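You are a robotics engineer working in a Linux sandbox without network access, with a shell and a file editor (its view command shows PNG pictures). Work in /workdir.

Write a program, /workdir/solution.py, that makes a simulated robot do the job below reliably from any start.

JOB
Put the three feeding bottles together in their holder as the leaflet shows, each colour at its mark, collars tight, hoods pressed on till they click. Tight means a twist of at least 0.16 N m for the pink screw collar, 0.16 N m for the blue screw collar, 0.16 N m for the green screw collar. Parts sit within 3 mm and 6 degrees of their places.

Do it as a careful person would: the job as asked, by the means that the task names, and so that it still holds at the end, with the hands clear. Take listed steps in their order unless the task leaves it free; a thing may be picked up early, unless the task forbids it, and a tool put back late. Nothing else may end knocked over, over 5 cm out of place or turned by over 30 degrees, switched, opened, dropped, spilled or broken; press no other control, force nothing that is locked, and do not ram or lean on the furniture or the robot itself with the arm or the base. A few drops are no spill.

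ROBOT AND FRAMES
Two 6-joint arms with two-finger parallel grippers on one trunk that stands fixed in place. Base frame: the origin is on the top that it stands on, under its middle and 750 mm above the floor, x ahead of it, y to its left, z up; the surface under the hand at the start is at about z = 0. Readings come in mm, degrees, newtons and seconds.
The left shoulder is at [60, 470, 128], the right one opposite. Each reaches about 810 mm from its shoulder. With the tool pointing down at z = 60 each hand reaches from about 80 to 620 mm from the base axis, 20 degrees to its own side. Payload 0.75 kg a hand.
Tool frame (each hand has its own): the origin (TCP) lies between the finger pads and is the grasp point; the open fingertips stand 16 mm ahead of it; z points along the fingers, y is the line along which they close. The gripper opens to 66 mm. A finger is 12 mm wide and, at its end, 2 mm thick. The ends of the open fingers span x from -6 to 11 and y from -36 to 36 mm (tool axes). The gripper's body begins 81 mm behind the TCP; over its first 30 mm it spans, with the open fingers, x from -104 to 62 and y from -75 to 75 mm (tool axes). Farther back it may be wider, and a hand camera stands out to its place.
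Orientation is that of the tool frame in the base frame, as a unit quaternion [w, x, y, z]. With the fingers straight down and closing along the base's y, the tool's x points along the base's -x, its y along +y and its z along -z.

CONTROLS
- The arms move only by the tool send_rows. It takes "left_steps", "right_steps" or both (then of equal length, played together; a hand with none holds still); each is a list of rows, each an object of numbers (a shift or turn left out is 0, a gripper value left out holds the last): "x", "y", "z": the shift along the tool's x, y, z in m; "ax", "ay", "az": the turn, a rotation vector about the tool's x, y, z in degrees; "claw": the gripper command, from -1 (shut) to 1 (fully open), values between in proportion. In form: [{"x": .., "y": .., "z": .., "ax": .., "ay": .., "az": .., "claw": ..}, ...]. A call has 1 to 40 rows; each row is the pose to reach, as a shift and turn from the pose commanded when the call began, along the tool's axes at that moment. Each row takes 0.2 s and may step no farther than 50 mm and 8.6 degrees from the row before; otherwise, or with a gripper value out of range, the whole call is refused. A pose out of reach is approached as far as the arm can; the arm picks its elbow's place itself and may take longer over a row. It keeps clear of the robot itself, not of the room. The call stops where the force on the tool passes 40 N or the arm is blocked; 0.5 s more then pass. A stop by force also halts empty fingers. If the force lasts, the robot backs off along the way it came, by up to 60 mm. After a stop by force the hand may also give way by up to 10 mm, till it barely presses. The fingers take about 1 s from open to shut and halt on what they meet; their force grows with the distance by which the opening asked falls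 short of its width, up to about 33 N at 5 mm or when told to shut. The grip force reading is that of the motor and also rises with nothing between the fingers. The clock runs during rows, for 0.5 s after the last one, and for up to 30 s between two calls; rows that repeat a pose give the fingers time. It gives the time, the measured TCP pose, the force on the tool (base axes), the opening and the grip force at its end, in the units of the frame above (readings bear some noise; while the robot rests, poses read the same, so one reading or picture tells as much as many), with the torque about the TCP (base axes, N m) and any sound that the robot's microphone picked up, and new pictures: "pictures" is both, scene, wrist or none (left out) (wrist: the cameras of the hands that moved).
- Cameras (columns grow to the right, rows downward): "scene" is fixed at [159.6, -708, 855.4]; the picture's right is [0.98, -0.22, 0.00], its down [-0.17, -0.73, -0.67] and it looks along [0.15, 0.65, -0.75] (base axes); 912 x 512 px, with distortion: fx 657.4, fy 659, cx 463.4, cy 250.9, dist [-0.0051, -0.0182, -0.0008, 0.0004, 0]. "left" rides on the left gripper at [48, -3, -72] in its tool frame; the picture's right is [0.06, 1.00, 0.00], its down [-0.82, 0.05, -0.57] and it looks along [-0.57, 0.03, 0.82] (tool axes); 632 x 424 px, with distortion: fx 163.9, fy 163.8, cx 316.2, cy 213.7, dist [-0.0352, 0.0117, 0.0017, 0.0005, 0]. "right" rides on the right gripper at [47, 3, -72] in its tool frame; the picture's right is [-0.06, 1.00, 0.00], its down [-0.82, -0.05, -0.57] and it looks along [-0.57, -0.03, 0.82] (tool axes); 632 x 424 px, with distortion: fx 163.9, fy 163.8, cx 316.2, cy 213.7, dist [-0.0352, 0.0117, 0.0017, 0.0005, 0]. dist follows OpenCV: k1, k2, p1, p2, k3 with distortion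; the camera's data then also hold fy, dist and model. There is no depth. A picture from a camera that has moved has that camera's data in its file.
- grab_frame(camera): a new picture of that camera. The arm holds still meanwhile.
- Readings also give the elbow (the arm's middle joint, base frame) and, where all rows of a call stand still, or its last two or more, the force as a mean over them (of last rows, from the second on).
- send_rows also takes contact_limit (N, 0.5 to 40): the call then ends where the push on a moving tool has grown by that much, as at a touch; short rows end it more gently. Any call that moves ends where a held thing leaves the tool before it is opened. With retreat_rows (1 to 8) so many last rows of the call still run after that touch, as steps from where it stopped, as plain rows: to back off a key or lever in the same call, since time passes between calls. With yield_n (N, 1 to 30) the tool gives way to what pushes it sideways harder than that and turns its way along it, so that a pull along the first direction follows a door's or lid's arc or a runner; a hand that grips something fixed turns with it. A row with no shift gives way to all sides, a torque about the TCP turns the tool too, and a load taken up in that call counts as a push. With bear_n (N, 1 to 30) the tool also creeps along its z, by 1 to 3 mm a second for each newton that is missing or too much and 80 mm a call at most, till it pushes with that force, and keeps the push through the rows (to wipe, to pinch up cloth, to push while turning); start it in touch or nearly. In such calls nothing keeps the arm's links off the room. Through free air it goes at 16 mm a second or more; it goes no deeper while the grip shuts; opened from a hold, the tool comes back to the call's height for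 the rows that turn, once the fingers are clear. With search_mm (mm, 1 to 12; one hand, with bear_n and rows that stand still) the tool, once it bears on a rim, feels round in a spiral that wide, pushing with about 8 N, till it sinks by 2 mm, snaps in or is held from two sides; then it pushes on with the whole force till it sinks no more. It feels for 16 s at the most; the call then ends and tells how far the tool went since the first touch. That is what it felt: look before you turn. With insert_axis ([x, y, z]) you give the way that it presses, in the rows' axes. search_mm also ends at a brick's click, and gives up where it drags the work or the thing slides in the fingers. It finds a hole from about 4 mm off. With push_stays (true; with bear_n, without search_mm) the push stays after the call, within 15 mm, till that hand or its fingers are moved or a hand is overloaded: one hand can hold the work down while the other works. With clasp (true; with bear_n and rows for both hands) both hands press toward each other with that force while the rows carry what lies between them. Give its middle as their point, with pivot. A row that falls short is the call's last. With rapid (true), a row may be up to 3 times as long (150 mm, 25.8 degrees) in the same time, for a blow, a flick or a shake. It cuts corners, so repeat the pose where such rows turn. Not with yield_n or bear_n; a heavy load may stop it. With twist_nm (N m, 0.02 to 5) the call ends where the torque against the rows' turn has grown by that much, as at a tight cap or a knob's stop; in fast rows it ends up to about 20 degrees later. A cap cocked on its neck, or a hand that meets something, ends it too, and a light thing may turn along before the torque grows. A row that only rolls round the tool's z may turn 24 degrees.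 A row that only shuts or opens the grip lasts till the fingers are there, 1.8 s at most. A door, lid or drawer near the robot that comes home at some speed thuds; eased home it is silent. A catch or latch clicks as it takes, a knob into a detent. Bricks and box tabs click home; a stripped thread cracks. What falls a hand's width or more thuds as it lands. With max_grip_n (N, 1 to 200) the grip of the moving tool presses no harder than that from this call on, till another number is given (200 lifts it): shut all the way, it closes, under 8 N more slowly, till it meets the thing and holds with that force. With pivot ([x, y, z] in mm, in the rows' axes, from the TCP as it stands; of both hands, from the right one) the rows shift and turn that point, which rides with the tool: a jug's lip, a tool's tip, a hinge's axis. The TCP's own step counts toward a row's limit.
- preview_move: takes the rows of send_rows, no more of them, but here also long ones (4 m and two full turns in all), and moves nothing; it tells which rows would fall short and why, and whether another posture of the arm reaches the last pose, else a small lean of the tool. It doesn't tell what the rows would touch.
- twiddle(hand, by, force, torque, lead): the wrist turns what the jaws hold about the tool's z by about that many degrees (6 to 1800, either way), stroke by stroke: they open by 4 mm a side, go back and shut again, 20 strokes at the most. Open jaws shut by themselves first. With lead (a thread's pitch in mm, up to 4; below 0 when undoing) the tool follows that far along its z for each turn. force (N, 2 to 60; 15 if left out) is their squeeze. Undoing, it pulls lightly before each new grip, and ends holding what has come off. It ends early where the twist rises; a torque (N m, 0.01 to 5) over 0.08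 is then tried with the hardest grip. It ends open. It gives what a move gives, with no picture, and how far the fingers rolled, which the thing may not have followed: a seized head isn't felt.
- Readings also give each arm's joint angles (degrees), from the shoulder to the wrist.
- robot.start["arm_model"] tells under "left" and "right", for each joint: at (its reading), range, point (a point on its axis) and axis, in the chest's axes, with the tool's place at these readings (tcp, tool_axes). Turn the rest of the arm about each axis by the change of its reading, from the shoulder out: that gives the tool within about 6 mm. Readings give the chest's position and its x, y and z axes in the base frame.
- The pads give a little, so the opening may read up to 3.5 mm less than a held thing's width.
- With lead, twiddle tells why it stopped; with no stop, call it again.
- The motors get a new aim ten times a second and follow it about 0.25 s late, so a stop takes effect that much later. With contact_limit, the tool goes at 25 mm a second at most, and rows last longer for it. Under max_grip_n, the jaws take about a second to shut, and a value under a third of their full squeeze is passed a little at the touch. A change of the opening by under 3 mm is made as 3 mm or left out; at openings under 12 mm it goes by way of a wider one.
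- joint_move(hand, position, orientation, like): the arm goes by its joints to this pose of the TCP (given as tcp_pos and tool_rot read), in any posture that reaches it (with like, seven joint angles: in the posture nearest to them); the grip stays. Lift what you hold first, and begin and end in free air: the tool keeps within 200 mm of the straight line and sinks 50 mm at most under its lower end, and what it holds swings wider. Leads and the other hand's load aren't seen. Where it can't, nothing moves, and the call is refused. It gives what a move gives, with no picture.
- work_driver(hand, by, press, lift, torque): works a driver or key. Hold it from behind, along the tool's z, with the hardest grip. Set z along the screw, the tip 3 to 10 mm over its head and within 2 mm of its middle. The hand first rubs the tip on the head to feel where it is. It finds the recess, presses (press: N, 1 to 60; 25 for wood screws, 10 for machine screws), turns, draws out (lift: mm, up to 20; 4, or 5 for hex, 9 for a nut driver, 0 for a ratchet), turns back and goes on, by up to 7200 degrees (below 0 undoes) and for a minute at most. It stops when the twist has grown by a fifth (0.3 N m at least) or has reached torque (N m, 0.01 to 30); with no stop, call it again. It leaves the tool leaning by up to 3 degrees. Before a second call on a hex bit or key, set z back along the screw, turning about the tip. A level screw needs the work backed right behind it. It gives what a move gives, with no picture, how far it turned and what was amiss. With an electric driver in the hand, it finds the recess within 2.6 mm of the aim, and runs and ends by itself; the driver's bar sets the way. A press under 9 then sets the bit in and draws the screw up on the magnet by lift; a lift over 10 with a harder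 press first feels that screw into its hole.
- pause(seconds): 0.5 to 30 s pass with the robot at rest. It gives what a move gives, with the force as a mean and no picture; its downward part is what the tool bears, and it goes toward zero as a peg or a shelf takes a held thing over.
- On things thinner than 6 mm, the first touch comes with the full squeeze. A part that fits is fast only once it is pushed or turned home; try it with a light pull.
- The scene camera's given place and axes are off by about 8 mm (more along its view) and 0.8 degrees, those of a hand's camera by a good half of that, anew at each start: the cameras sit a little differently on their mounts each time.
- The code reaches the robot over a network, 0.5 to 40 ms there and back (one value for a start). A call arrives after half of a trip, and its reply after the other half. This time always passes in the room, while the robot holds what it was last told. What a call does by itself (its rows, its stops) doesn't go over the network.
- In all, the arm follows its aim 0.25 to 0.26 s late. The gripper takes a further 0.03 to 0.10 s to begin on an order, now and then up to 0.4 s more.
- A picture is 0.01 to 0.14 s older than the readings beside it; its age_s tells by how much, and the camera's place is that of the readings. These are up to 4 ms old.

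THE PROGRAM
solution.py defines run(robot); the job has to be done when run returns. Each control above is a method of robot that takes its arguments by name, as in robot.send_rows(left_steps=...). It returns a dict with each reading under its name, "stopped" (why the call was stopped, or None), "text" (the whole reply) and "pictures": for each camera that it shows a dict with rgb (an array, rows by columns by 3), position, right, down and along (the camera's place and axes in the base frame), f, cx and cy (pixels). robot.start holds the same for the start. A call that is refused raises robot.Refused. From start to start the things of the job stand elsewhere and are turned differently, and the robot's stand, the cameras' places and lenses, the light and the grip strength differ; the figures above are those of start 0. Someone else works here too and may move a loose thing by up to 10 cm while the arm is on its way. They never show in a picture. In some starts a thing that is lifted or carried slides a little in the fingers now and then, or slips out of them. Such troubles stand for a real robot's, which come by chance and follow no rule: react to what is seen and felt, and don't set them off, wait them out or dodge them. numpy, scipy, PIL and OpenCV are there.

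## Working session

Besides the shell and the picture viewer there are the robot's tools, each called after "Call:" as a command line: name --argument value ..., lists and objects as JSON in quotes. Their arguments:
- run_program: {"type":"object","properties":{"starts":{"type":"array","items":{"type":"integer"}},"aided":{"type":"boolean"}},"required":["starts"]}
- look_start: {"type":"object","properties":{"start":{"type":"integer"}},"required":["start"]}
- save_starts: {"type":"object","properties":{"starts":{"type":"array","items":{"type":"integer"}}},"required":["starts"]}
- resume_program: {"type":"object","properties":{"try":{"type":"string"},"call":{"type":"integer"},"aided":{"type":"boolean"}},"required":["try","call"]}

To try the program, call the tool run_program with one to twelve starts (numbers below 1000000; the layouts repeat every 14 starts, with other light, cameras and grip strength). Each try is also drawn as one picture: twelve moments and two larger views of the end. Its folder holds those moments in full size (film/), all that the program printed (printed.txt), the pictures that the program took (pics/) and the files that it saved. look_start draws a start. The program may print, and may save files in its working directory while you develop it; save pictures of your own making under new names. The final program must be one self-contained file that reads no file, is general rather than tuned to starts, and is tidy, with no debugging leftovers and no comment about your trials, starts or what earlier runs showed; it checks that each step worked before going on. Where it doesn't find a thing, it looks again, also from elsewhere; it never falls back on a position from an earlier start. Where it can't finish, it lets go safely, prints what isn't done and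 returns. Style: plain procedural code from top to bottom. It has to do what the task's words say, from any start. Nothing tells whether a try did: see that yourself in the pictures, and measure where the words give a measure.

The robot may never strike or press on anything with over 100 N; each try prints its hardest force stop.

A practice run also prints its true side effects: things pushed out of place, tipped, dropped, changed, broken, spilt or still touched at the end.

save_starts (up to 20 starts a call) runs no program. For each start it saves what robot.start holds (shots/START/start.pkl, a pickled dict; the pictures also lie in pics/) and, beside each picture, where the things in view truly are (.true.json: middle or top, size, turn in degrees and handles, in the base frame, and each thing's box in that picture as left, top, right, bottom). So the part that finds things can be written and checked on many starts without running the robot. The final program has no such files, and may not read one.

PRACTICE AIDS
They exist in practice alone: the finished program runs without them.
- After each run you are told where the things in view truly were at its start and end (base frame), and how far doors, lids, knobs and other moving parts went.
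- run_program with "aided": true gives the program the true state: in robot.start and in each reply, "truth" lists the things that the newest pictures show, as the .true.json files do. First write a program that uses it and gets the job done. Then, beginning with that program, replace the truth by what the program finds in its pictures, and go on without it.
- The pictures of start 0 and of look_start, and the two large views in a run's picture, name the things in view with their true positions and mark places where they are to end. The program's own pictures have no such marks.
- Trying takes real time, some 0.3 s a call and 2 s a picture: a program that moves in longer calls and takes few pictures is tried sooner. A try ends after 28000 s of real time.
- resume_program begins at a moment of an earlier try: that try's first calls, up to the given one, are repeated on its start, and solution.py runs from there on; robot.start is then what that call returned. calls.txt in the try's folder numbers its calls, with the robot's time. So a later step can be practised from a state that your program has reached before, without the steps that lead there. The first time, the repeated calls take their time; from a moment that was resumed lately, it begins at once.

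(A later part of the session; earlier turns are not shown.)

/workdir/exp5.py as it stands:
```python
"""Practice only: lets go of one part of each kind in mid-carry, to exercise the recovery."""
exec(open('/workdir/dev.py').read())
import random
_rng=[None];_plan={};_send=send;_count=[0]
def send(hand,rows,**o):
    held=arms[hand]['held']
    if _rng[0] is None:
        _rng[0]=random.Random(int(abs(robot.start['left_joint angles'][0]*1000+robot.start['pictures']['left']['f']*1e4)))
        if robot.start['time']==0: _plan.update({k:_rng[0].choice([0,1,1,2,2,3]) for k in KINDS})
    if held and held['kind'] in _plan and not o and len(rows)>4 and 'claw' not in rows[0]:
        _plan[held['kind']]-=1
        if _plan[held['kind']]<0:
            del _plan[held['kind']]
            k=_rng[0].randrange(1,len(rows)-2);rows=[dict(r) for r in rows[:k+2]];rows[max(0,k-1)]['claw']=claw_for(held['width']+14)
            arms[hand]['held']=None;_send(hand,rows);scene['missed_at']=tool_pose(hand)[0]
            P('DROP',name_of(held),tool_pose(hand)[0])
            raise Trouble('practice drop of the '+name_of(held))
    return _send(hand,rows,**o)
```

Call:
run_program --starts '[400,401,402,403,404,405,406,407,408,409]' --aided true

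```text
start 400: the program ran to its end; ended at 1565 s after 930 calls; force stops 0; side effects: none; picture: runs/029_start400/film.png
truly, at the start (base frame, mm): bottle holder middle [259.0, 171.0, 17.0], turned -88.0 degrees; pink feeding bottle middle [359.0, 442.0, 64.0], turned -91.0 degrees; air vent tube middle [262.0, 515.0, 45.0], turned -139.0 degrees; rubber teat middle [246.0, 2.0, 28.0], turned -17.0 degrees; blue feeding bottle middle [358.0, 367.0, 64.0], turned -91.0 degrees; air vent tube middle [239.0, 444.0, 45.0], turned -91.0 degrees; rubber teat middle [177.0, -29.0, 24.0], turned 138.0 degrees; green feeding bottle middle [376.0, 535.0, 64.0], turned -117.0 degrees; air vent tube middle [291.0, 347.0, 45.0], turned 135.0 degrees; rubber teat middle [218.0, -147.0, 28.0], turned -32.0 degrees; pink screw collar middle [302.0, -187.0, 21.0], turned 97.0 degrees; pink teat hood middle [405.0, -95.0, 29.0], turned -90.0 degrees; blue screw collar middle [315.0, -20.0, 21.0], turned -90.0 degrees; blue teat hood middle [405.0, -170.0, 29.0], turned -90.0 degrees; green screw collar middle [336.0, -111.0, 21.0], turned -176.0 degrees; green teat hood middle [405.0, -20.0, 29.0], turned -90.0 degrees
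truly, at the end (base frame, mm): bottle holder middle [259.0, 170.0, 17.0], turned -88.0 degrees; pink feeding bottle middle [262.0, 252.0, 67.0], turned 170.0 degrees; blue feeding bottle middle [265.0, 170.0, 67.0], turned -123.0 degrees; green feeding bottle middle [268.0, 88.0, 67.0], turned 180.0 degrees; pink screw collar middle [262.0, 252.0, 124.0], turned -62.0 degrees; pink teat hood middle [262.0, 252.0, 152.0], turned -88.0 degrees; blue screw collar middle [265.0, 170.0, 124.0], turned 34.0 degrees; blue teat hood middle [265.0, 170.0, 152.0], turned 176.0 degrees; green screw collar middle [268.0, 88.0, 124.0], turned -4.0 degrees; green teat hood middle [268.0, 88.0, 152.0], turned -106.0 degrees; teat drying board middle [321.0, -95.0, 4.0], turned -90.0 degrees; bottle drying board middle [300.0, 443.0, 23.0], turned -91.0 degrees; lantern base middle [445.0, 175.0, 20.0], turned -90.0 degrees; rice bowl middle [480.0, -340.0, 32.0], turned -90.0 degrees; chayote middle [280.0, -500.0, 34.0], turned -130.0 degrees; white basket middle [310.0, -480.0, 28.0], turned -90.0 degrees
practice drop of the blue bottle
practice drop of the tube
the tube has slipped out of the left hand
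the teat has slipped out of the left hand
practice drop of the teat
practice drop of the blue collar
the blue collar is not where it was
practice drop of the green hood
sim 1565 real 2277 cpu 135 calls 931 mem 194

start 401: the program ran to its end; ended at 2164 s after 1181 calls; force stops 0; side effects: none; picture: runs/029_start401/film.png
truly, at the start (base frame, mm): bottle holder middle [261.0, 166.0, 17.0], turned -86.0 degrees; pink feeding bottle middle [370.0, 445.0, 64.0], turned -90.0 degrees; air vent tube middle [288.0, 491.0, 45.0], turned -125.0 degrees; rubber teat middle [176.0, -36.0, 24.0], turned -25.0 degrees; blue feeding bottle middle [370.0, 370.0, 64.0], turned -90.0 degrees; air vent tube middle [181.0, 372.0, 37.0], turned 151.0 degrees; rubber teat middle [251.0, -106.0, 28.0], turned -169.0 degrees; green feeding bottle middle [372.0, 550.0, 64.0], turned -106.0 degrees; air vent tube middle [305.0, 418.0, 45.0], turned 11.0 degrees; rubber teat middle [232.0, -170.0, 28.0], turned -90.0 degrees; pink screw collar middle [335.0, -199.0, 21.0], turned -34.0 degrees; pink teat hood middle [405.0, -95.0, 29.0], turned -90.0 degrees; blue screw collar middle [315.0, -20.0, 21.0], turned -90.0 degrees; blue teat hood middle [405.0, -170.0, 29.0], turned -90.0 degrees; green screw collar middle [315.0, -95.0, 21.0], turned -90.0 degrees; green teat hood middle [405.0, -20.0, 29.0], turned -90.0 degrees
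truly, at the end (base frame, mm): bottle holder middle [261.0, 166.0, 17.0], turned -86.0 degrees; pink feeding bottle middle [262.0, 248.0, 67.0], turned -154.0 degrees; blue feeding bottle middle [267.0, 166.0, 67.0], turned -94.0 degrees; rubber teat middle [272.0, 83.0, 145.0], turned 108.0 degrees; green feeding bottle middle [272.0, 84.0, 67.0], turned 153.0 degrees; pink screw collar middle [262.0, 248.0, 124.0], turned 158.0 degrees; pink teat hood middle [262.0, 248.0, 152.0], turned -41.0 degrees; blue screw collar middle [267.0, 166.0, 124.0], turned 13.0 degrees; blue teat hood middle [267.0, 166.0, 152.0], turned -80.0 degrees; green screw collar middle [272.0, 84.0, 124.0], turned 9.0 degrees; green teat hood middle [375.0, 417.0, 29.0], turned -149.0 degrees; lantern base middle [428.0, 170.0, 20.0], turned -86.0 degrees; teat drying board middle [320.0, -95.0, 4.0], turned -90.0 degrees; bottle drying board middle [310.0, 445.0, 23.0], turned -90.0 degrees; chayote middle [280.0, -500.0, 34.0], turned -130.0 degrees; rice bowl middle [480.0, -340.0, 32.0], turned -90.0 degrees
practice drop of the blue bottle
practice drop of the tube
practice drop of the teat
practice drop of the blue collar
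practice drop of the green hood
things have moved round the pink hood
the green hood is not where it was
the green hood is not where it was
the green hood is not where it was
the green hood is not where it was
the green hood is not where it was
the green hood is not where it was
the green hood is not where it was
the fingers have missed the green hood
the hood does not go onto its place
the hood does not go onto its place
Not done: fitting the hood for green
sim 2164 real 3053 cpu 314 calls 1182 mem 195

start 402: the program ran to its end; ended at 1513 s after 932 calls; force stops 0; side effects: none; picture: runs/029_start402/film.png
truly, at the start (base frame, mm): bottle holder middle [273.0, 172.0, 17.0], turned 90.0 degrees; pink feeding bottle middle [354.0, 461.0, 64.0], turned -84.0 degrees; air vent tube middle [253.0, 558.0, 45.0], turned 55.0 degrees; rubber teat middle [237.0, -38.0, 28.0], turned 101.0 degrees; blue feeding bottle middle [361.0, 387.0, 64.0], turned -84.0 degrees; air vent tube middle [195.0, 448.0, 45.0], turned -30.0 degrees; rubber teat middle [237.0, -128.0, 28.0], turned -165.0 degrees; green feeding bottle middle [346.0, 536.0, 64.0], turned -84.0 degrees; air vent tube middle [268.0, 409.0, 45.0], turned 64.0 degrees; rubber teat middle [179.0, -213.0, 24.0], turned 109.0 degrees; pink screw collar middle [303.0, -200.0, 21.0], turned -53.0 degrees; pink teat hood middle [405.0, -95.0, 29.0], turned -90.0 degrees; blue screw collar middle [335.0, -2.0, 21.0], turned 62.0 degrees; blue teat hood middle [405.0, -170.0, 29.0], turned -90.0 degrees; green screw collar middle [315.0, -95.0, 21.0], turned -90.0 degrees; green teat hood middle [405.0, -20.0, 29.0], turned -90.0 degrees
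truly, at the end (base frame, mm): bottle holder middle [273.0, 171.0, 17.0], turned 90.0 degrees; pink feeding bottle middle [266.0, 89.0, 67.0], turned 176.0 degrees; rubber teat middle [266.0, 89.0, 145.0], turned 85.0 degrees; blue feeding bottle middle [260.0, 159.0, 73.0], turned 91.0 degrees; rubber teat middle [248.0, 138.0, 147.0], turned 119.0 degrees; green feeding bottle middle [267.0, 253.0, 67.0], turned -117.0 degrees; rubber teat middle [267.0, 253.0, 145.0], turned 70.0 degrees; pink screw collar middle [266.0, 89.0, 124.0], turned 136.0 degrees; pink teat hood middle [406.0, -96.0, 29.0], turned -90.0 degrees; blue screw collar middle [252.0, 144.0, 127.0], turned -164.0 degrees; blue teat hood middle [340.0, 236.0, 23.0], turned -145.0 degrees; green screw collar middle [267.0, 253.0, 124.0], turned 114.0 degrees; green teat hood middle [406.0, -21.0, 29.0], turned -90.0 degrees; teat drying board middle [321.0, -96.0, 4.0], turned -90.0 degrees; lantern base middle [437.0, 166.0, 20.0], turned -88.0 degrees; bottle drying board middle [294.0, 456.0, 23.0], turned -84.0 degrees
practice drop of the blue bottle
practice drop of the tube
practice drop of the teat
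the teat is not where it was
the blue collar does not sit in its place
practice drop of the green collar
practice drop of the blue hood
things have moved round the blue hood
the hood does not go onto its place
the hood does not go onto its place
the spot for the blue hood is blocked
the spot for the blue hood is blocked
the spot for the blue hood is blocked
the spot for the blue hood is blocked
the hood does not go onto its place
the blue hood does not sit in its place
Not done: fitting the hood for pink, blue, green
sim 1513 real 2237 cpu 125 calls 933 mem 195

start 403: the program ran to its end; ended at 663 s after 338 calls; force stops 0; side effects: none; picture: runs/029_start403/film.png
truly, at the start (base frame, mm): bottle holder middle [239.0, 192.0, 17.0], turned -90.0 degrees; pink feeding bottle middle [338.0, 448.0, 64.0], turned -77.0 degrees; air vent tube middle [207.0, 464.0, 19.0], turned 166.0 degrees; rubber teat middle [232.0, -17.0, 28.0], turned 14.0 degrees; blue feeding bottle middle [370.0, 370.0, 64.0], turned -90.0 degrees; air vent tube middle [248.0, 488.0, 45.0], turned -151.0 degrees; rubber teat middle [187.0, -106.0, 28.0], turned -85.0 degrees; green feeding bottle middle [370.0, 520.0, 64.0], turned -90.0 degrees; air vent tube middle [156.0, 350.0, 13.0], turned 59.0 degrees; rubber teat middle [224.0, -169.0, 28.0], turned 167.0 degrees; pink screw collar middle [306.0, -191.0, 21.0], turned 82.0 degrees; pink teat hood middle [383.0, -125.0, 29.0], turned -94.0 degrees; blue screw collar middle [298.0, -44.0, 21.0], turned -94.0 degrees; blue teat hood middle [378.0, -200.0, 29.0], turned -94.0 degrees; green screw collar middle [293.0, -119.0, 21.0], turned -94.0 degrees; green teat hood middle [388.0, -50.0, 29.0],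 turned -94.0 degrees
truly, at the end (base frame, mm): bottle holder middle [239.0, 192.0, 17.0], turned -90.0 degrees; pink feeding bottle middle [245.0, 274.0, 67.0], turned -118.0 degrees; air vent tube middle [246.0, 192.0, 100.0], turned 99.0 degrees; rubber teat middle [232.0, -17.0, 28.0], turned 14.0 degrees; blue feeding bottle middle [245.0, 192.0, 67.0], turned -70.0 degrees; air vent tube middle [266.0, 506.0, 21.0], turned -9.0 degrees; rubber teat middle [187.0, -106.0, 28.0], turned -85.0 degrees; green feeding bottle middle [244.0, 110.0, 67.0], turned -159.0 degrees; air vent tube middle [245.0, 275.0, 100.0], turned 136.0 degrees; rubber teat middle [224.0, -169.0, 28.0], turned 167.0 degrees; pink screw collar middle [306.0, -191.0, 21.0], turned 82.0 degrees; pink teat hood middle [383.0, -125.0, 29.0], turned -94.0 degrees; blue screw collar middle [298.0, -44.0, 21.0], turned -94.0 degrees; blue teat hood middle [378.0, -200.0, 29.0], turned -94.0 degrees; green screw collar middle [293.0, -119.0, 21.0], turned -94.0 degrees; green teat hood middle [388.0, -50.0, 29.0], turned -94.0 degrees
practice drop of the blue bottle
practice drop of the tube
the tube cannot be taken as it seems to lie
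the tube cannot be taken as it seems to lie
the tube cannot be taken as it seems to lie
the tube cannot be taken as it seems to lie
the tube cannot be taken as it seems to lie
the tube cannot be taken as it seems to lie
the tube cannot be taken as it seems to lie
the tube cannot be taken as it seems to lie
the tube cannot be taken as it seems to lie
the tube cannot be taken as it seems to lie
Not done: fitting the tube for green
Not done: fitting the teat for pink, blue, green
Not done: fitting the collar for pink, blue, green
Not done: fitting the hood for pink, blue, green
sim 663 real 894 cpu 98 calls 339 mem 194

start 404: the program ran to its end; ended at 1541 s after 910 calls; force stops 0; side effects: none; picture: runs/029_start404/film.png
truly, at the start (base frame, mm): bottle holder middle [270.0, 175.0, 17.0], turned -90.0 degrees; pink feeding bottle middle [354.0, 451.0, 64.0], turned -92.0 degrees; air vent tube middle [242.0, 549.0, 45.0], turned 24.0 degrees; rubber teat middle [209.0, 10.0, 28.0], turned 119.0 degrees; blue feeding bottle middle [351.0, 376.0, 64.0], turned -92.0 degrees; air vent tube middle [252.0, 473.0, 45.0], turned 5.0 degrees; rubber teat middle [240.0, -67.0, 28.0], turned 39.0 degrees; green feeding bottle middle [368.0, 555.0, 64.0], turned -24.0 degrees; air vent tube middle [191.0, 356.0, 45.0], turned 107.0 degrees; rubber teat middle [254.0, -202.0, 28.0], turned -13.0 degrees; pink screw collar middle [315.0, -170.0, 21.0], turned -90.0 degrees; pink teat hood middle [405.0, -95.0, 29.0], turned -90.0 degrees; blue screw collar middle [315.0, -20.0, 21.0], turned -90.0 degrees; blue teat hood middle [405.0, -170.0, 29.0], turned -90.0 degrees; green screw collar middle [315.0, -95.0, 21.0], turned -90.0 degrees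; green teat hood middle [405.0, -20.0, 29.0], turned -90.0 degrees
truly, at the end (base frame, mm): bottle holder middle [270.0, 175.0, 17.0], turned -90.0 degrees; pink feeding bottle middle [277.0, 256.0, 67.0], turned -177.0 degrees; blue feeding bottle middle [277.0, 174.0, 67.0], turned 177.0 degrees; green feeding bottle middle [277.0, 92.0, 67.0], turned -94.0 degrees; pink screw collar middle [277.0, 256.0, 124.0], turned 57.0 degrees; pink teat hood middle [277.0, 256.0, 152.0], turned -89.0 degrees; blue screw collar middle [277.0, 174.0, 124.0], turned 110.0 degrees; blue teat hood middle [277.0, 174.0, 152.0], turned -98.0 degrees; green screw collar middle [277.0, 92.0, 124.0], turned 97.0 degrees; green teat hood middle [277.0, 92.0, 152.0], turned -27.0 degrees; lantern base middle [436.0, 192.0, 20.0], turned -89.0 degrees; teat drying board middle [321.0, -95.0, 4.0], turned -90.0 degrees; bottle drying board middle [294.0, 453.0, 23.0], turned -92.0 degrees; rice bowl middle [480.0, -340.0, 32.0], turned -90.0 degrees; chayote middle [280.0, -500.0, 34.0], turned -130.0 degrees; white basket middle [310.0, -480.0, 28.0], turned -90.0 degrees
practice drop of the pink bottle
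practice drop of the tube
practice drop of the teat
the teat has slipped out of the left hand
practice drop of the blue collar
practice drop of the blue hood
sim 1540 real 2263 cpu 128 calls 911 mem 195

start 405: the program ran to its end; ended at 2089 s after 1109 calls; force stops 0; side effects: none; picture: runs/029_start405/film.png
truly, at the start (base frame, mm): bottle holder middle [276.0, 178.0, 17.0], turned -90.0 degrees; pink feeding bottle middle [370.0, 445.0, 64.0], turned -90.0 degrees; air vent tube middle [289.0, 343.0, 45.0], turned 17.0 degrees; rubber teat middle [232.0, -20.0, 28.0], turned -90.0 degrees; blue feeding bottle middle [370.0, 370.0, 64.0], turned -90.0 degrees; air vent tube middle [227.0, 342.0, 45.0], turned 102.0 degrees; rubber teat middle [240.0, -111.0, 28.0], turned 106.0 degrees; green feeding bottle middle [331.0, 549.0, 64.0], turned -66.0 degrees; air vent tube middle [192.0, 435.0, 45.0], turned 103.0 degrees; rubber teat middle [215.0, -218.0, 25.0], turned 81.0 degrees; pink screw collar middle [298.0, -182.0, 21.0], turned 0.0 degrees; pink teat hood middle [405.0, -95.0, 29.0], turned -90.0 degrees; blue screw collar middle [315.0, -20.0, 21.0], turned -90.0 degrees; blue teat hood middle [405.0, -170.0, 29.0], turned -90.0 degrees; green screw collar middle [315.0, -95.0, 21.0], turned -90.0 degrees; green teat hood middle [405.0, -20.0, 29.0], turned -90.0 degrees
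truly, at the end (base frame, mm): bottle holder middle [276.0, 178.0, 17.0], turned -90.0 degrees; pink feeding bottle middle [283.0, 260.0, 67.0], turned -129.0 degrees; blue feeding bottle middle [283.0, 178.0, 67.0], turned 176.0 degrees; green feeding bottle middle [283.0, 96.0, 67.0], turned 173.0 degrees; rubber teat middle [283.0, 178.0, 145.0], turned 28.0 degrees; pink screw collar middle [283.0, 260.0, 124.0], turned 173.0 degrees; pink teat hood middle [283.0, 260.0, 152.0], turned -81.0 degrees; blue screw collar middle [283.0, 178.0, 124.0], turned 82.0 degrees; blue teat hood middle [384.0, 479.0, 29.0], turned -10.0 degrees; green screw collar middle [283.0, 96.0, 124.0], turned 44.0 degrees; green teat hood middle [283.0, 96.0, 152.0], turned -66.0 degrees; lantern base middle [437.0, 190.0, 20.0], turned -91.0 degrees; teat drying board middle [321.0, -95.0, 4.0], turned -90.0 degrees; bottle drying board middle [311.0, 444.0, 23.0], turned -90.0 degrees; rice bowl middle [480.0, -340.0, 32.0], turned -90.0 degrees; chayote middle [280.0, -500.0, 34.0], turned -130.0 degrees
practice drop of the green bottle
practice drop of the tube
practice drop of the teat
practice drop of the pink collar
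practice drop of the blue hood
the blue hood is not where it was
the blue hood is not where it was
the blue hood is not where it was
the blue hood is not where it was
the blue hood is not where it was
the blue hood is not where it was
the blue hood is not where it was
the blue hood is not where it was
the blue hood is not where it was
the blue hood is not where it was
Not done: fitting the hood for blue
sim 2089 real 3156 cpu 455 calls 1110 mem 194

start 406: the program ran to its end; ended at 1025 s after 479 calls; force stops 0; side effects: none; picture: runs/029_start406/film.png
truly, at the start (base frame, mm): bottle holder middle [240.0, 117.0, 17.0], turned 71.0 degrees; pink feeding bottle middle [354.0, 406.0, 64.0], turned -89.0 degrees; air vent tube middle [296.0, 353.0, 45.0], turned 175.0 degrees; rubber teat middle [188.0, -80.0, 28.0], turned -19.0 degrees; blue feeding bottle middle [355.0, 331.0, 64.0], turned -89.0 degrees; air vent tube middle [217.0, 499.0, 45.0], turned -38.0 degrees; rubber teat middle [215.0, -147.0, 28.0], turned -91.0 degrees; green feeding bottle middle [353.0, 481.0, 64.0], turned -89.0 degrees; air vent tube middle [226.0, 303.0, 45.0], turned 56.0 degrees; rubber teat middle [232.0, -210.0, 28.0], turned -179.0 degrees; pink screw collar middle [296.0, -224.0, 21.0], turned -91.0 degrees; pink teat hood middle [388.0, -152.0, 29.0], turned -91.0 degrees; blue screw collar middle [300.0, -74.0, 21.0], turned -91.0 degrees; blue teat hood middle [386.0, -226.0, 29.0], turned -91.0 degrees; green screw collar middle [315.0, -151.0, 21.0], turned -2.0 degrees; green teat hood middle [390.0, -77.0, 29.0], turned -91.0 degrees
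truly, at the end (base frame, mm): bottle holder middle [240.0, 117.0, 17.0], turned 71.0 degrees; pink feeding bottle middle [207.0, 41.0, 67.0], turned -145.0 degrees; air vent tube middle [233.0, 200.0, 126.0], turned 123.0 degrees; rubber teat middle [188.0, -80.0, 28.0], turned -19.0 degrees; blue feeding bottle middle [234.0, 119.0, 67.0], turned -134.0 degrees; air vent tube middle [234.0, 119.0, 100.0], turned -110.0 degrees; rubber teat middle [215.0, -147.0, 28.0], turned -91.0 degrees; green feeding bottle middle [261.0, 196.0, 67.0], turned -100.0 degrees; air vent tube middle [207.0, 41.0, 100.0], turned 25.0 degrees; rubber teat middle [232.0, -210.0, 28.0], turned -179.0 degrees; pink screw collar middle [296.0, -224.0, 21.0], turned -91.0 degrees; pink teat hood middle [388.0, -152.0, 29.0], turned -91.0 degrees; blue screw collar middle [300.0, -74.0, 21.0], turned -91.0 degrees; blue teat hood middle [386.0, -226.0, 29.0], turned -91.0 degrees; green screw collar middle [315.0, -151.0, 21.0], turned -2.0 degrees; green teat hood middle [390.0, -77.0, 29.0], turned -91.0 degrees
practice drop of the blue bottle
the bottle has slipped out of the left hand
practice drop of the tube
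the tube has slipped out of the left hand
the tube does not sit in its place
not to be found: tube
not to be found: tube
Not done: fitting the tube for green
Not done: fitting the teat for pink, blue, green
Not done: fitting the collar for pink, blue, green
Not done: fitting the hood for pink, blue, green
sim 1025 real 1312 cpu 107 calls 480 mem 194

start 407: the program ran to its end; ended at 2345 s after 1227 calls; force stops 0; side effects: none; picture: runs/029_start407/film.png
truly, at the start (base frame, mm): bottle holder middle [238.0, 180.0, 17.0], turned -81.0 degrees; pink feeding bottle middle [370.0, 445.0, 64.0], turned -90.0 degrees; air vent tube middle [249.0, 461.0, 45.0], turned 99.0 degrees; rubber teat middle [193.0, -53.0, 28.0], turned -77.0 degrees; blue feeding bottle middle [370.0, 370.0, 64.0], turned -90.0 degrees; air vent tube middle [193.0, 401.0, 45.0], turned -91.0 degrees; rubber teat middle [220.0, -108.0, 28.0], turned -87.0 degrees; green feeding bottle middle [403.0, 540.0, 64.0], turned -102.0 degrees; air vent tube middle [285.0, 354.0, 45.0], turned -21.0 degrees; rubber teat middle [222.0, -165.0, 28.0], turned 173.0 degrees; pink screw collar middle [307.0, -178.0, 21.0], turned -87.0 degrees; pink teat hood middle [392.0, -98.0, 29.0], turned -87.0 degrees; blue screw collar middle [298.0, -29.0, 21.0], turned -87.0 degrees; blue teat hood middle [397.0, -173.0, 29.0], turned -87.0 degrees; green screw collar middle [302.0, -103.0, 21.0], turned -87.0 degrees; green teat hood middle [388.0, -23.0, 29.0], turned -87.0 degrees
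truly, at the end (base frame, mm): bottle holder middle [238.0, 179.0, 17.0], turned -81.0 degrees; pink feeding bottle middle [232.0, 261.0, 67.0], turned -143.0 degrees; blue feeding bottle middle [244.0, 180.0, 67.0], turned 132.0 degrees; air vent tube middle [232.0, 261.0, 100.0], turned -110.0 degrees; green feeding bottle middle [257.0, 99.0, 67.0], turned 149.0 degrees; pink screw collar middle [232.0, 261.0, 124.0], turned 56.0 degrees; pink teat hood middle [232.0, 261.0, 152.0], turned -94.0 degrees; blue screw collar middle [244.0, 180.0, 124.0], turned 91.0 degrees; blue teat hood middle [244.0, 180.0, 152.0], turned -104.0 degrees; green screw collar middle [257.0, 99.0, 124.0], turned 78.0 degrees; green teat hood middle [249.0, 110.0, 152.0], turned -120.0 degrees; lantern base middle [427.0, 202.0, 20.0], turned -95.0 degrees; teat drying board middle [308.0, -103.0, 4.0], turned -87.0 degrees; bottle drying board middle [310.0, 445.0, 23.0], turned -90.0 degrees; chayote middle [280.0, -500.0, 34.0], turned -130.0 degrees; rice bowl middle [480.0, -340.0, 32.0], turned -90.0 degrees
practice drop of the blue bottle
practice drop of the tube
the tube is not where it was
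the left hand is held up on its way
practice drop of the teat
things have moved round the teat
the blue collar does not sit in its place
practice drop of the green collar
practice drop of the green hood
not to be found: green hood
not to be found: green hood
not to be found: green hood
Not done: fitting the hood for green
sim 2345 real 3073 cpu 192 calls 1228 mem 194

start 408: the program ran to its end; ended at 420 s after 247 calls; force stops 0; side effects: none; picture: runs/029_start408/film.png
truly, at the start (base frame, mm): bottle holder middle [256.0, 164.0, 17.0], turned -85.0 degrees; pink feeding bottle middle [362.0, 451.0, 64.0], turned -91.0 degrees; air vent tube middle [265.0, 412.0, 45.0], turned -173.0 degrees; rubber teat middle [231.0, -7.0, 28.0], turned -20.0 degrees; blue feeding bottle middle [361.0, 377.0, 64.0], turned -91.0 degrees; air vent tube middle [189.0, 410.0, 45.0], turned 168.0 degrees; rubber teat middle [208.0, -85.0, 28.0], turned 44.0 degrees; green feeding bottle middle [364.0, 526.0, 64.0], turned -91.0 degrees; air vent tube middle [239.0, 309.0, 19.0], turned 100.0 degrees; rubber teat middle [206.0, -220.0, 25.0], turned -67.0 degrees; pink screw collar middle [315.0, -170.0, 21.0], turned -90.0 degrees; pink teat hood middle [405.0, -95.0, 29.0], turned -90.0 degrees; blue screw collar middle [315.0, -20.0, 21.0], turned -90.0 degrees; blue teat hood middle [405.0, -170.0, 29.0], turned -90.0 degrees; green screw collar middle [315.0, -95.0, 21.0], turned -90.0 degrees; green teat hood middle [405.0, -20.0, 29.0], turned -90.0 degrees
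truly, at the end (base frame, mm): bottle holder middle [256.0, 164.0, 17.0], turned -85.0 degrees; pink feeding bottle middle [353.0, 503.0, 34.0], turned 177.0 degrees; air vent tube middle [265.0, 412.0, 45.0], turned -173.0 degrees; rubber teat middle [231.0, -7.0, 28.0], turned -20.0 degrees; blue feeding bottle middle [261.0, 165.0, 67.0], turned -148.0 degrees; air vent tube middle [189.0, 410.0, 45.0], turned 168.0 degrees; rubber teat middle [208.0, -85.0, 28.0], turned 44.0 degrees; green feeding bottle middle [269.0, 82.0, 67.0], turned -146.0 degrees; air vent tube middle [239.0, 309.0, 19.0], turned 100.0 degrees; rubber teat middle [206.0, -220.0, 25.0], turned -67.0 degrees; pink screw collar middle [315.0, -170.0, 21.0], turned -90.0 degrees; pink teat hood middle [405.0, -95.0, 29.0], turned -90.0 degrees; blue screw collar middle [315.0, -20.0, 21.0], turned -90.0 degrees; blue teat hood middle [405.0, -170.0, 29.0], turned -90.0 degrees; green screw collar middle [315.0, -95.0, 21.0], turned -90.0 degrees; green teat hood middle [405.0, -20.0, 29.0], turned -90.0 degrees
practice drop of the blue bottle
the spot for the pink bottle is blocked
the spot for the pink bottle is blocked
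the spot for the pink bottle is blocked
the spot for the pink bottle is blocked
the spot for the pink bottle is blocked
the spot for the pink bottle is blocked
the spot for the pink bottle is blocked
the spot for the pink bottle is blocked
the spot for the pink bottle is blocked
the spot for the pink bottle is blocked
Not done: fitting the bottle for pink
Not done: fitting the tube for pink, blue, green
Not done: fitting the teat for pink, blue, green
Not done: fitting the collar for pink, blue, green
Not done: fitting the hood for pink, blue, green
sim 420 real 766 cpu 92 calls 248 mem 194

start 409: the program ran to its end; ended at 745 s after 436 calls; force stops 0; side effects: none; picture: runs/029_start409/film.png
truly, at the start (base frame, mm): bottle holder middle [242.0, 186.0, 17.0], turned -81.0 degrees; pink feeding bottle middle [370.0, 445.0, 64.0], turned -90.0 degrees; air vent tube middle [309.0, 429.0, 45.0], turned 81.0 degrees; rubber teat middle [232.0, -20.0, 28.0], turned -90.0 degrees; blue feeding bottle middle [370.0, 370.0, 64.0], turned -90.0 degrees; air vent tube middle [307.0, 494.0, 45.0], turned 106.0 degrees; rubber teat middle [226.0, -78.0, 28.0], turned -79.0 degrees; green feeding bottle middle [370.0, 520.0, 64.0], turned -90.0 degrees; air vent tube middle [211.0, 493.0, 20.0], turned 89.0 degrees; rubber teat middle [214.0, -203.0, 28.0], turned 161.0 degrees; pink screw collar middle [303.0, -185.0, 21.0], turned 100.0 degrees; pink teat hood middle [405.0, -95.0, 29.0], turned -90.0 degrees; blue screw collar middle [315.0, -20.0, 21.0], turned -90.0 degrees; blue teat hood middle [405.0, -170.0, 29.0], turned -90.0 degrees; green screw collar middle [315.0, -95.0, 21.0], turned -90.0 degrees; green teat hood middle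 [405.0, -20.0, 29.0], turned -90.0 degrees
truly, at the end (base frame, mm): bottle holder middle [242.0, 186.0, 17.0], turned -81.0 degrees; pink feeding bottle middle [235.0, 268.0, 67.0], turned -136.0 degrees; rubber teat middle [311.0, 176.0, 11.0], turned -34.0 degrees; blue feeding bottle middle [248.0, 187.0, 67.0], turned -130.0 degrees; rubber teat middle [235.0, 269.0, 145.0], turned -101.0 degrees; green feeding bottle middle [262.0, 106.0, 67.0], turned -157.0 degrees; air vent tube middle [262.0, 106.0, 100.0], turned 1.0 degrees; rubber teat middle [248.0, 188.0, 145.0], turned 122.0 degrees; pink screw collar middle [303.0, -185.0, 21.0], turned 100.0 degrees; pink teat hood middle [405.0, -95.0, 29.0], turned -90.0 degrees; blue screw collar middle [315.0, -20.0, 21.0], turned -90.0 degrees; blue teat hood middle [405.0, -170.0, 29.0], turned -90.0 degrees; green screw collar middle [315.0, -95.0, 21.0], turned -90.0 degrees; green teat hood middle [405.0, -20.0, 29.0], turned -90.0 degrees; bottle drying board middle [310.0, 445.0, 23.0], turned -90.0 degrees; teat drying board middle [320.0, -95.0, 4.0], turned -90.0 degrees
practice drop of the blue bottle
practice drop of the tube
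practice drop of the teat
the way to the teat is blocked
things have moved round the teat
the way to the teat is blocked
the way to the teat is blocked
the way to the teat is blocked
things have moved round the teat
the way to the teat is blocked
things have moved round the teat
the way to the teat is blocked
the way to the teat is blocked
Not done: fitting the teat for green
Not done: fitting the collar for pink, blue, green
Not done: fitting the hood for pink, blue, green
sim 745 real 1064 cpu 97 calls 437 mem 194
```

```bash
cd /workdir && rm -rf src_029 && cp -r src src_029
cat > tq.sh <<'E'
#!/bin/sh
# tq.sh RUN from to : trace lines between calls, without noise
awk -F'[][ ]' -v a=$2 -v b=$3 '$2>=a && $2<=b' /workdir/runs/$1*/trace.txt | grep -v "${4:-ease\|settle\|seated\|holder \[}" | sed 's/  */ /g' | cut -c1-${5:-150}
E
chmod +x tq.sh; for s in 401 405 408; do echo "== $s"; n=$(grep DROP runs/029_start$s/trace.txt | tail -1 | sed 's/^\[\([0-9]*\).*/\1/'); ./tq.sh 029_start$s $n 9999 | head -34; done
```

```text
== 401
[743 1268s] bear None [283.6 40.8 208.4] [4.5, -7.5, 2.7] Mz -0.01 q6 -36 ['heard: thud']
[743 1268s] DROP green hood [283.6 40.8 208.4]
[743 1268s] TROUBLE practice drop of the green hood
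[745 1270s] SEARCH [('hood', 'green')] [283.6 40.8 208.4]
[758 1303s] found green hood [367.1 -42. 28.9] t163.4 s0.80/0.73 0.71 TRUE [371, -44, 29] t180 y94
[758 1303s] TAKE right pink hood [400.8 -91.8 27.9] t0.8 s0.83/1.00 a6 h0.6 tries0 TRUE [412, -108, 29] t0 y-81
[762 1314s] look [ 6.5 -11.1 1. -0.4 -0.6 0. ] pink hood [ 407.4 -102.8 28.9] t0.2 s0.82/1.00 ERR [-4.6 5.2 -0.1] t0/0
[762 1314s] TROUBLE things have moved round the pink hood
[765 1318s] TAKE right blue hood [ 401.2 -166.6 28.2] t0.7 s0.87/1.00 a0 h1.0 tries0 TRUE [405, -170, 29] t0 y-90
[768 1323s] look [ 1.5 1.8 1.1 -0.3 1. 0. ] blue hood [ 402.7 -164.8 29.3] t0.4 s0.86/1.00 ERR [-2.3 5.2 0.3] t0/0
[777 1336s] grip 46.9 10.2
[779 1338s] held [-0.3 -0.1 -1.2 -0. -0.1 0. ] s0.87/0.72 ERR [-2.4 5.3 -0.8] t0/0 w46.9
[779 1338s] ASIDE right
[784 1346s] held [ 0.5 0.1 -0.9 -0.1 -0.2 -0. ] s0.86/0.72 ERR [-20.4 40.6 -1.1] t0/0 w46.9
[790 1354s] look [-0.9 0.6 -0.4 -0.2 -0. 0. ] blue hood [219.8 -31. 29.1] t0.2 s0.86/1.00 ERR [-5.2 3. 0.1] t0/0
[790 1354s] TAKE left blue hood [219.8 -31. 29.1] t0.2 s0.86/1.00 a0 h0.4 tries2 TRUE [225, -34, 29] t0 y-60
[795 1364s] look [ 0.7 -1. 0.4 0.2 0.6 -0. ] blue hood [220.5 -32. 29.5] t0.8 s0.84/1.00 ERR [-4.5 2. 0.5] t1/0
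[804 1377s] grip 46.9 10.7
[806 1379s] held [-0.3 0.3 -4. 0. -0.1 0. ] s0.89/0.69 ERR [-4.4 2.5 0.4] t0/0 w46.9
[806 1379s] SET blue
[810 1385s] held [ 0.3 0.2 -0.6 -0.1 -0.2 -0. ] s0.81/0.68 ERR [ 6.8 -33. 0.6] t1/0 w46.9
[823 1403s] PRESS blue
[828 1413s] bear 4 [263.7 166.2 189.2] [2.8, -3.1, 6.7] Mz -0.04 q6 0 
[829 1415s] bear 9 [263.7 166.4 189.1] [1.2, -1.9, 11.2] Mz 0.03 q6 0 
[830 1417s] bear 14 [264.1 165.8 188.9] [1.6, -1.7, 17.0] Mz 0.02 q6 -0 
[831 1418s] bear 19 [264. 166.1 188.6] [0.2, -0.1, 21.6] Mz 0.0 q6 -0 
[832 1420s] bear 25 [264.3 165.5 187.5] [0.0, -0.3, 28.0] Mz -0.02 q6 -0 ['heard: snap']
[833 1422s] bear 2 [262.8 167.8 188.1] [-1.9, 3.1, 4.2] Mz 0.0 q6 -0 
[837 1428s] TAKE right pink hood [ 407.4 -102.8 28.9] t0.2 s0.82/1.00 a12 h1.2 tries0 TRUE [412, -108, 29] t0 y-81
[841 1437s] look [ 1.6 -0.5 0.7 0.2 0.1 -0. ] pink hood [ 409. -103.3 29.6] t0.3 s0.85/1.00 ERR [-3. 4.7 0.6] t0/0
[846 1445s] grip 48.1 10.8
[848 1447s] held [ 0.2 -0. -2. -0.2 0.1 0. ] s0.86/0.74 ERR [-3.5 5. 0.1] t1/0 w48.1
[848 1447s] ASIDE right
[853 1456s] held [-0.2 0. 0.5 0.1 0.2 -0. ] s0.81/0.75 ERR [31.2 4.1 -2.7] t0/0 w48.1
== 405
[698 1188s] bear None [248.8 -27.3 205.5] [-3.4, 10.6, -3.9] Mz -0.02 q6 15 ['heard: thud']
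[698 1188s] DROP blue hood [248.8 -27.3 205.5]
[698 1188s] TROUBLE practice drop of the blue hood
[700 1190s] SEARCH [('hood', 'blue')] [248.8 -27.3 205.5]
[707 1207s] found blue hood [344.4 74.3 25.2] t91.0 s0.87/1.00 0.90 TRUE [343, 74, 24] t90 y137
[707 1207s] TAKE right pink hood [406. -94.6 28.9] t0.9 s0.87/1.00 a6 h0.6 tries0 TRUE [406, -95, 29] t0 y-90
[710 1212s] look [ 1.3 0.9 0.2 0.8 -0.6 -0. ] pink hood [407.3 -93.7 29.1] t0.6 s0.84/1.00 ERR [1.3 1.3 0.1] t1/0
[719 1226s] grip 48.3 9.6
[721 1228s] held [ 0.6 0. -0.2 0. -0. 0. ] s0.87/0.75 ERR [0.9 1.2 0.2] t0/0 w48.3
[721 1228s] ASIDE right
[726 1235s] held [ 0.1 -0. -0.4 0.4 -0. 0. ] s0.78/0.75 ERR [-33.2 28.7 0.7] t1/0 w48.3
[736 1248s] look [-0.6 0.9 -0.3 0.1 0.3 0. ] pink hood [243. -20.3 29.1] t0.4 s0.83/1.00 ERR [1. 1.7 0.1] t0/0
[736 1248s] TAKE left pink hood [243. -20.3 29.1] t0.4 s0.83/1.00 a0 h0.4 tries2 TRUE [242, -22, 29] t0 y-67
[741 1261s] look [ 1. -2.1 0.7 -0. -0.1 -0. ] pink hood [244. -22.3 29.8] t0.4 s0.84/1.00 ERR [ 2. -0.3 0.8] t0/0
[749 1272s] grip 48.3 9.7
[751 1274s] held [-0.8 0.9 -2.5 0.1 -0. 0. ] s0.84/0.69 ERR [2.1 0.4 0.5] t0/0 w48.3
[751 1274s] SET pink
[755 1281s] held [ 0.3 0.1 -0.7 0.1 0. 0. ] s0.85/0.69 ERR [ 11.9 -34.3 0.9] t0/0 w48.3
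[769 1300s] PRESS pink
[774 1309s] bear 4 [287. 257.5 189. ] [-0.5, 1.1, 3.8] Mz -0.02 q6 0 
[775 1311s] bear 9 [287.5 257.1 188.8] [0.0, -0.6, 9.3] Mz 0.02 q6 0 
[776 1313s] bear 14 [287.4 257.4 188.6] [1.1, -1.1, 17.9] Mz 0.08 q6 0 
[777 1315s] bear 19 [287.5 257.6 187.5] [-0.7, -0.3, 21.5] Mz 0.01 q6 -0 ['heard: snap']
[778 1317s] bear 2 [286.1 258.5 188.1] [-0.3, 0.6, 4.1] Mz -0.01 q6 -0 
[782 1322s] TAKE right green hood [406.1 -20. 28.7] t0.2 s0.87/1.00 a12 h0.6 tries0 TRUE [406, -20, 29] t0 y-90
[785 1328s] look [ 1.8 0.4 0.9 -0.5 0.4 -0. ] green hood [407.9 -19.6 29.6] t0.4 s0.85/1.00 ERR [1.9 0.4 0.6] t0/0
[794 1340s] grip 47.0 9.5
[796 1342s] held [-2.2 0. -1.4 0.4 0.1 -0.1] s0.83/0.71 ERR [ 2.2 1. -0.6] t1/1 w47.0
[796 1342s] ASIDE right
[801 1350s] held [-0. 0. 0.1 -0.6 0.1 0.1] s0.79/0.71 ERR [20. 31.8 -1.5] t1/0 w47.0
[810 1360s] look [ 0.2 0.4 0. -1. -0.1 -0. ] green hood [244.1 -20.7 29.4] t0.8 s0.88/1.00 ERR [1.1 1.3 0.4] t1/0
[810 1360s] TAKE left green hood [244.1 -20.7 29.4] t0.8 s0.88/1.00 a0 h0.5 tries2 TRUE [243, -22, 29] t0 y-74
[815 1369s] look [ 0.2 -1.9 0.2 0.4 0.9 -0. ] green hood [244.4 -22.6 29.6] t0.8 s0.87/1.00 ERR [ 1.4 -0.6 0.6] t1/0
[822 1380s] grip 47.0 9.6
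== 408
[52 134s] DROP blue bottle [358.7 372.7 257.1]
[52 134s] TROUBLE practice drop of the blue bottle
[54 136s] SEARCH [('bottle', 'blue')] [358.7 372.7 257.1]
[60 151s] found blue bottle [351.4 375.2 65.6] t0.3 s0.82/1.00 0.86 TRUE [356, 375, 64] t0 y-87
[60 151s] TAKE left blue bottle [351.4 375.2 65.6] t0.3 s0.82/1.00 a0 h0.2 tries2 TRUE [356, 375, 64] t0 y-87
[62 154s] look [ 0.4 -0.2 -0.6 0.1 -0.1 -0. ] blue bottle [351.8 375. 65.1] t0.3 s0.82/1.00 ERR [-4.2 0. 1.1] t0/0
[67 162s] grip 38.8 18.1
[69 164s] held [ 0.9 0.6 -2.7 -0.5 0.7 0. ] s0.74/0.84 ERR [-4.9 -0.6 1.8] t1/1 w38.8
[69 164s] SET blue
[74 172s] held [ 0.1 0.1 -0.3 0.1 -0.2 -0. ] s0.70/0.84 ERR [-57. -25.2 1.5] t0/0 w38.8
[84 187s] TAKE left green bottle [356.3 526.9 65.7] t0.5 s0.75/1.00 a0 h0.3 tries2 TRUE [364, 526, 64] t0 y-91
[86 190s] look [ 1.6 -0.4 -0.5 0.3 -0.5 -0. ] green bottle [357.9 526.5 65.2] t0.4 s0.79/1.00 ERR [-6.1 0.5 1.2] t0/0
[93 200s] grip 38.5 17.7
[95 202s] held [ 0.5 0.3 -2.5 0. 0.3 0. ] s0.75/0.84 ERR [-5.8 0. 3.5] t0/0 w38.5
[95 202s] SET green
[100 211s] held [ 0.1 -0.1 -0.4 0.3 -0.3 -0. ] s0.70/0.84 ERR [-32.1 -50.9 -0.7] t1/0 w38.5
[108 222s] TAKE left pink bottle [356.1 451.3 47.9] t179.3 s0.70/1.00 a138 h0.3 tries0 TRUE [362, 451, 64] t0 y-91
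[111 228s] look [ 1.9 -1.1 -1.1 0.9 0.3 0. ] pink bottle [358. 450.2 46.8] t179.7 s0.66/1.00 ERR [ -4. -0.8 -17.2] t180/0
[117 237s] grip 50.0 18.8
[119 239s] held [-1. 0. 0.4 0.3 0.5 0.3] s0.41/0.81 ERR [ -5.4 -0.8 -19.6] t179/0 w50.0
[119 239s] ASIDE left
[122 248s] held [-3.3 0.2 -2.9 -0.2 -5.4 -0.3] s0.59/0.81 ERR [ -4.5 -76.1 8.5] t86/91 w50.0
[131 259s] look [ 0.6 1.4 -1.1 0.9 0. -0.7] pink bottle [348.8 482.6 37.3] t90.9 s0.64/1.00 ERR [ -5.2 -19.4 3.3] t91/90
[131 259s] TAKE left pink bottle [348.8 482.6 37.3] t90.9 s0.64/1.00 a48 h0.5 tries0 TRUE [354, 502, 34] t90 y179
[135 268s] look [-0.7 0.4 -6.4 4.5 -0. -0.7] pink bottle [348. 483. 30.9] t95.4 s0.46/1.00 ERR [ -6. -19. -3.1] t95/90
[142 278s] grip 50.8 18.6
[144 279s] held [ 1.1 -0.5 -2.3 -0.8 -2. 0.8] s0.46/0.70 ERR [ -6.1 -19.9 -0.6] t93/90 w50.8
[144 279s] ASIDE left
[147 287s] held [ 0.3 -0.3 -0.1 0.1 0.2 -0.2] s0.47/0.71 ERR [ -8.8 -46.7 21.4] t2/176 w50.8
[150 291s] TROUBLE the spot for the pink bottle is blocked
[153 294s] ASIDE left
[156 298s] held [ 0.7 -0.1 0.7 -0.3 2.3 0.2] s0.42/0.73 ERR [-12.5 -50.9 19.4] t2/178 w50.8
[159 302s] TROUBLE the spot for the pink bottle is blocked
[162 305s] ASIDE left
```

```bash
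cd /workdir && ./tq.sh 029_start401 905 1181 "ease\|settle\|seated\|holder \[\|bear" 135 | head -52;  echo; ./tq.sh 029_start405 850 960 "ease\|settle\|seated\|holder \[\|bear" 135 | head -30
```

```text
[911 1542s] TAKE left green hood [366.7 -38.7 31.7] t173.8 s0.82/0.63 a138 h0.5 tries0 TRUE [371, -44, 29] t180 y94
[914 1548s] look [-1.3 -2.1 -1.6 -5.6 -4.4 0.1] green hood [365.3 -40.8 30.1] t178.8 s0.69/1.00 ERR [-5.7 3.2 1.1] t179/180
[923 1560s] grip 48.5 11.1
[925 1562s] held [ 0.8 0.2 1.7 0.2 0.6 -0.1] s0.68/0.80 ERR [-4. 0.9 0.2] t179/179 w48.5
[925 1562s] ASIDE left
[930 1604s] held [ 0.4 0.1 -1.6 -0.1 0.2 0.1] s0.86/0.79 ERR [-4.3 93.7 -2. ] t98/98 w48.5
[936 1611s] TROUBLE the green hood is not where it was
[939 1615s] SEARCH [('hood', 'green')] [354.5 452.5 33.7]
[952 1644s] found green hood [353.8 393.3 26.3] t6.0 s0.65/0.62 0.61 TRUE [358, 395, 29] t180 y-107
[952 1644s] TAKE left green hood [353.8 393.3 26.3] t6.0 s0.65/0.62 a6 h0.6 tries2 TRUE [358, 395, 29] t180 y-107
[955 1650s] TROUBLE the green hood is not where it was
[958 1653s] SEARCH [('hood', 'green')] [353.5 391.1 5.2]
[970 1686s] found green hood [358.6 388.1 26.5] t6.2 s0.81/0.56 0.63 TRUE [358, 395, 29] t180 y-107
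[970 1686s] TAKE left green hood [358.6 388.1 26.5] t6.2 s0.81/0.56 a6 h0.9 tries2 TRUE [358, 395, 29] t180 y-107
[974 1698s] TROUBLE the green hood is not where it was
[977 1701s] SEARCH [('hood', 'green')] [359.7 386. 5.3]
[1003 1768s] found green hood [354.9 397.8 27.7] t178.1 s0.65/1.00 0.67 TRUE [358, 395, 29] t180 y-107
[1003 1768s] TAKE left green hood [354.9 397.8 27.7] t178.1 s0.65/1.00 a132 h0.8 tries0 TRUE [358, 395, 29] t180 y-107
[1006 1776s] look [-1.6 -0. -1.9 0. 4. -0.1] green hood [353.3 397.7 25.8] t175.5 s0.68/1.00 ERR [-4.7 2.7 -3.2] t175/180
[1013 1786s] grip 48.8 10.4
[1015 1788s] held [ 1.4 0.7 -3. -2.1 0.6 -2.3] s0.77/0.81 ERR [-3.5 0.1 0.8] t178/178 w48.8
[1015 1788s] ASIDE left
[1018 1824s] held [-0.4 0.5 0.8 -0.8 0.4 -0.9] s0.77/0.81 ERR [ -0.3 -20.7 2.6] t100/98 w48.8
[1026 1834s] found green hood [356.2 420.6 29.8] t177.7 s0.82/1.00 0.78 TRUE [360, 420, 29] t179 y-128
[1026 1834s] TROUBLE the green hood is not where it was
[1029 1838s] TAKE left green hood [356.2 420.6 29.8] t177.7 s0.82/1.00 a138 h0.5 tries0 TRUE [360, 419, 29] t180 y-128
[1032 1842s] look [-0.7 1.5 -3.6 -1.1 2.5 -0.1] green hood [355.5 422.1 26.2] t175.3 s0.64/1.00 ERR [-4.5 3.1 -2.8] t175/180
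[1036 1849s] grip 47.6 11.3
[1038 1851s] held [-0.7 0.3 -0.8 -1. -0.1 -0.9] s0.70/0.79 ERR [-4.8 2.5 -2.9] t176/179 w47.6
[1038 1851s] ASIDE left
[1041 1876s] held [-0. 0.2 -3.8 -1.3 0.1 -1.2] s0.78/0.73 ERR [ -3.2 -19. 1.9] t99/99 w47.6
[1047 1883s] found green hood [366.5 413. 29.8] t176.8 s0.81/1.00 0.77 TRUE [371, 411, 29] t179 y-149
[1047 1883s] TROUBLE the green hood is not where it was
[1050 1887s] TAKE left green hood [366.5 413. 29.8] t176.8 s0.81/1.00 a138 h0.7 tries0 TRUE [371, 411, 29] t179 y-149
[1053 1892s] TROUBLE the green hood is not where it was
[1056 1896s] SEARCH [('hood', 'green')] [366.6 414.2 51. ]
[1082 1967s] found green hood [367.2 414.2 43.2] t5.0 s0.71/0.84 0.71 TRUE [371, 411, 29] t179 y-149
[1082 1967s] TAKE left green hood [367.2 414.2 43.2] t5.0 s0.71/0.84 a0 h0.6 tries2 TRUE [371, 411, 29] t179 y-149
[1085 1974s] TROUBLE the green hood is not where it was
[1088 1978s] SEARCH [('hood', 'green')] [368.5 415.6 22.1]
[1114 2047s] found green hood [368.4 414.2 41.1] t7.0 s0.64/0.76 0.68 TRUE [371, 411, 29] t179 y-149
[1114 2047s] TAKE left green hood [368.4 414.2 41.1] t7.0 s0.64/0.76 a0 h0.6 tries2 TRUE [371, 411, 29] t179 y-149
[1117 2052s] look [-1.4 -1.5 6. 4.6 11.1 1.3] green hood [367. 412.7 47.2] t16.6 s0.81/1.00 ERR [-4. 1.7 18.2] t17/179
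[1124 2062s] grip 50.4 10.3
[1125 2063s] grip 50.4 10.7
[1126 2064s] TROUBLE the fingers have missed the green hood
[1129 2067s] TAKE left green hood [367. 412.7 47.2] t16.6 s0.81/1.00 a12 h1.0 tries2 TRUE [370, 414, 29] t180 y-152
[1134 2079s] look [ -1.4 3.3 -0.7 4.4 -12.9 -3.6] green hood [365.6 416. 46.5] t16.1 s0.64/1.00 ERR [-4.4 2. 17.5] t16/180
[1142 2091s] grip 49.0 10.9
[1144 2093s] held [ 1.5 -0.4 2.3 -1.4 0. -0.3] s0.60/0.81 ERR [-3.6 1.5 13.5] t15/178 w49.0
[1144 2093s] SET green
[1149 2106s] held [ 0.6 0.3 -0.9 -0.8 0. -0.2] s0.61/0.76 ERR [ 11. -34.3 18.8] t1/165 w48.8

[856 1431s] TAKE left blue hood [343.5 75.5 24. ] t91.2 s0.82/0.94 a114 h3.4 tries0 TRUE [343, 74, 24] t90 y137
[859 1437s] look [ 2.4 -1.7 1.2 0.8 -0.8 -0.5] blue hood [345.9 73.8 25.2] t92.3 s0.85/1.00 ERR [ 2.9 -0.2 1.2] t92/90
[866 1448s] grip 48.6 9.3
[868 1450s] held [-1.6 0.8 -1.3 -0. -0.1 -0.1] s0.84/0.75 ERR [ 3.2 -0.8 0.5] t92/90 w48.3
[868 1450s] ASIDE left
[873 1486s] held [-0.1 0.1 -0.2 -0.1 -0.3 -0.3] s0.81/0.76 ERR [ -2.2 -34.4 0.7] t98/95 w48.3
[882 1498s] found blue hood [389.7 399.9 28.6] t175.3 s0.79/1.00 0.68 TRUE [386, 402, 29] t180 y-144
[882 1498s] TROUBLE the blue hood is not where it was
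[885 1501s] TAKE left blue hood [389.7 399.9 28.6] t175.3 s0.79/1.00 a144 h0.4 tries0 TRUE [387, 402, 29] t180 y-144
[888 1505s] look [-0.6 1. 3.4 6.9 1. -0.1] blue hood [389.1 400.9 32. ] t177.4 s0.67/1.00 ERR [ 2.1 -1.1 3. ] t177/180
[893 1513s] grip 48.6 9.8
[895 1515s] held [-1.2 0.9 0.1 -0.3 -0. -0.2] s0.86/0.75 ERR [ 3. -1. 1.1] t178/179 w48.6
[895 1515s] ASIDE left
[898 1552s] held [-0. 0.1 0. -0.1 -0. -0.1] s0.85/0.75 ERR [ 0.7 -19.2 -0. ] t99/95 w48.6
[907 1564s] found blue hood [385.5 389.6 29.6] t178.7 s0.79/1.00 0.85 TRUE [382, 390, 29] t180 y-113
[907 1564s] TROUBLE the blue hood is not where it was
[910 1567s] TAKE left blue hood [385.5 389.6 29.6] t178.7 s0.79/1.00 a144 h0.5 tries0 TRUE [382, 390, 29] t180 y-113
[912 1570s] look [-0.7 1.4 1.2 -3.1 -0.9 0.1] blue hood [384.8 390.9 30.9] t177.2 s0.85/1.00 ERR [2.8 0.9 1.9] t177/180
[917 1578s] grip 47.0 9.4
[919 1580s] held [-2.7 0.8 2. -0.8 0.5 0.6] s0.74/0.76 ERR [ 3.8 -0.7 -1. ] t178/179 w47.0
[919 1580s] ASIDE left
[924 1619s] held [-0.1 -0.1 0.1 0.1 0.3 -0.1] s0.86/0.75 ERR [ 4.9 88.3 -0.9] t98/96 w47.0
[932 1629s] found blue hood [388.1 392.6 29.4] t177.9 s0.83/1.00 0.85 TRUE [386, 394, 29] t180 y64
[932 1629s] TROUBLE the blue hood is not where it was
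[935 1633s] TAKE left blue hood [388.1 392.6 29.4] t177.9 s0.83/1.00 a138 h0.6 tries0 TRUE [386, 393, 29] t179 y64
[939 1642s] look [ 0. 0.3 1. 7. 0.5 -0. ] blue hood [388.2 392.8 30.5] t175.1 s0.82/1.00 ERR [ 2.2 -0.2 1.5] t175/179
[943 1650s] grip 47.2 10.1
[945 1652s] held [-1.1 0.9 -0.6 -0.5 -0.1 -0.4] s0.84/0.75 ERR [ 3.3 -0.1 -0.2] t175/179 w47.2
[945 1652s] ASIDE left
[948 1688s] held [-0.2 0.1 0.6 0.1 -0.2 0.1] s0.81/0.75 ERR [ -0.4 -23.1 -0.7] t99/93 w47.2
```

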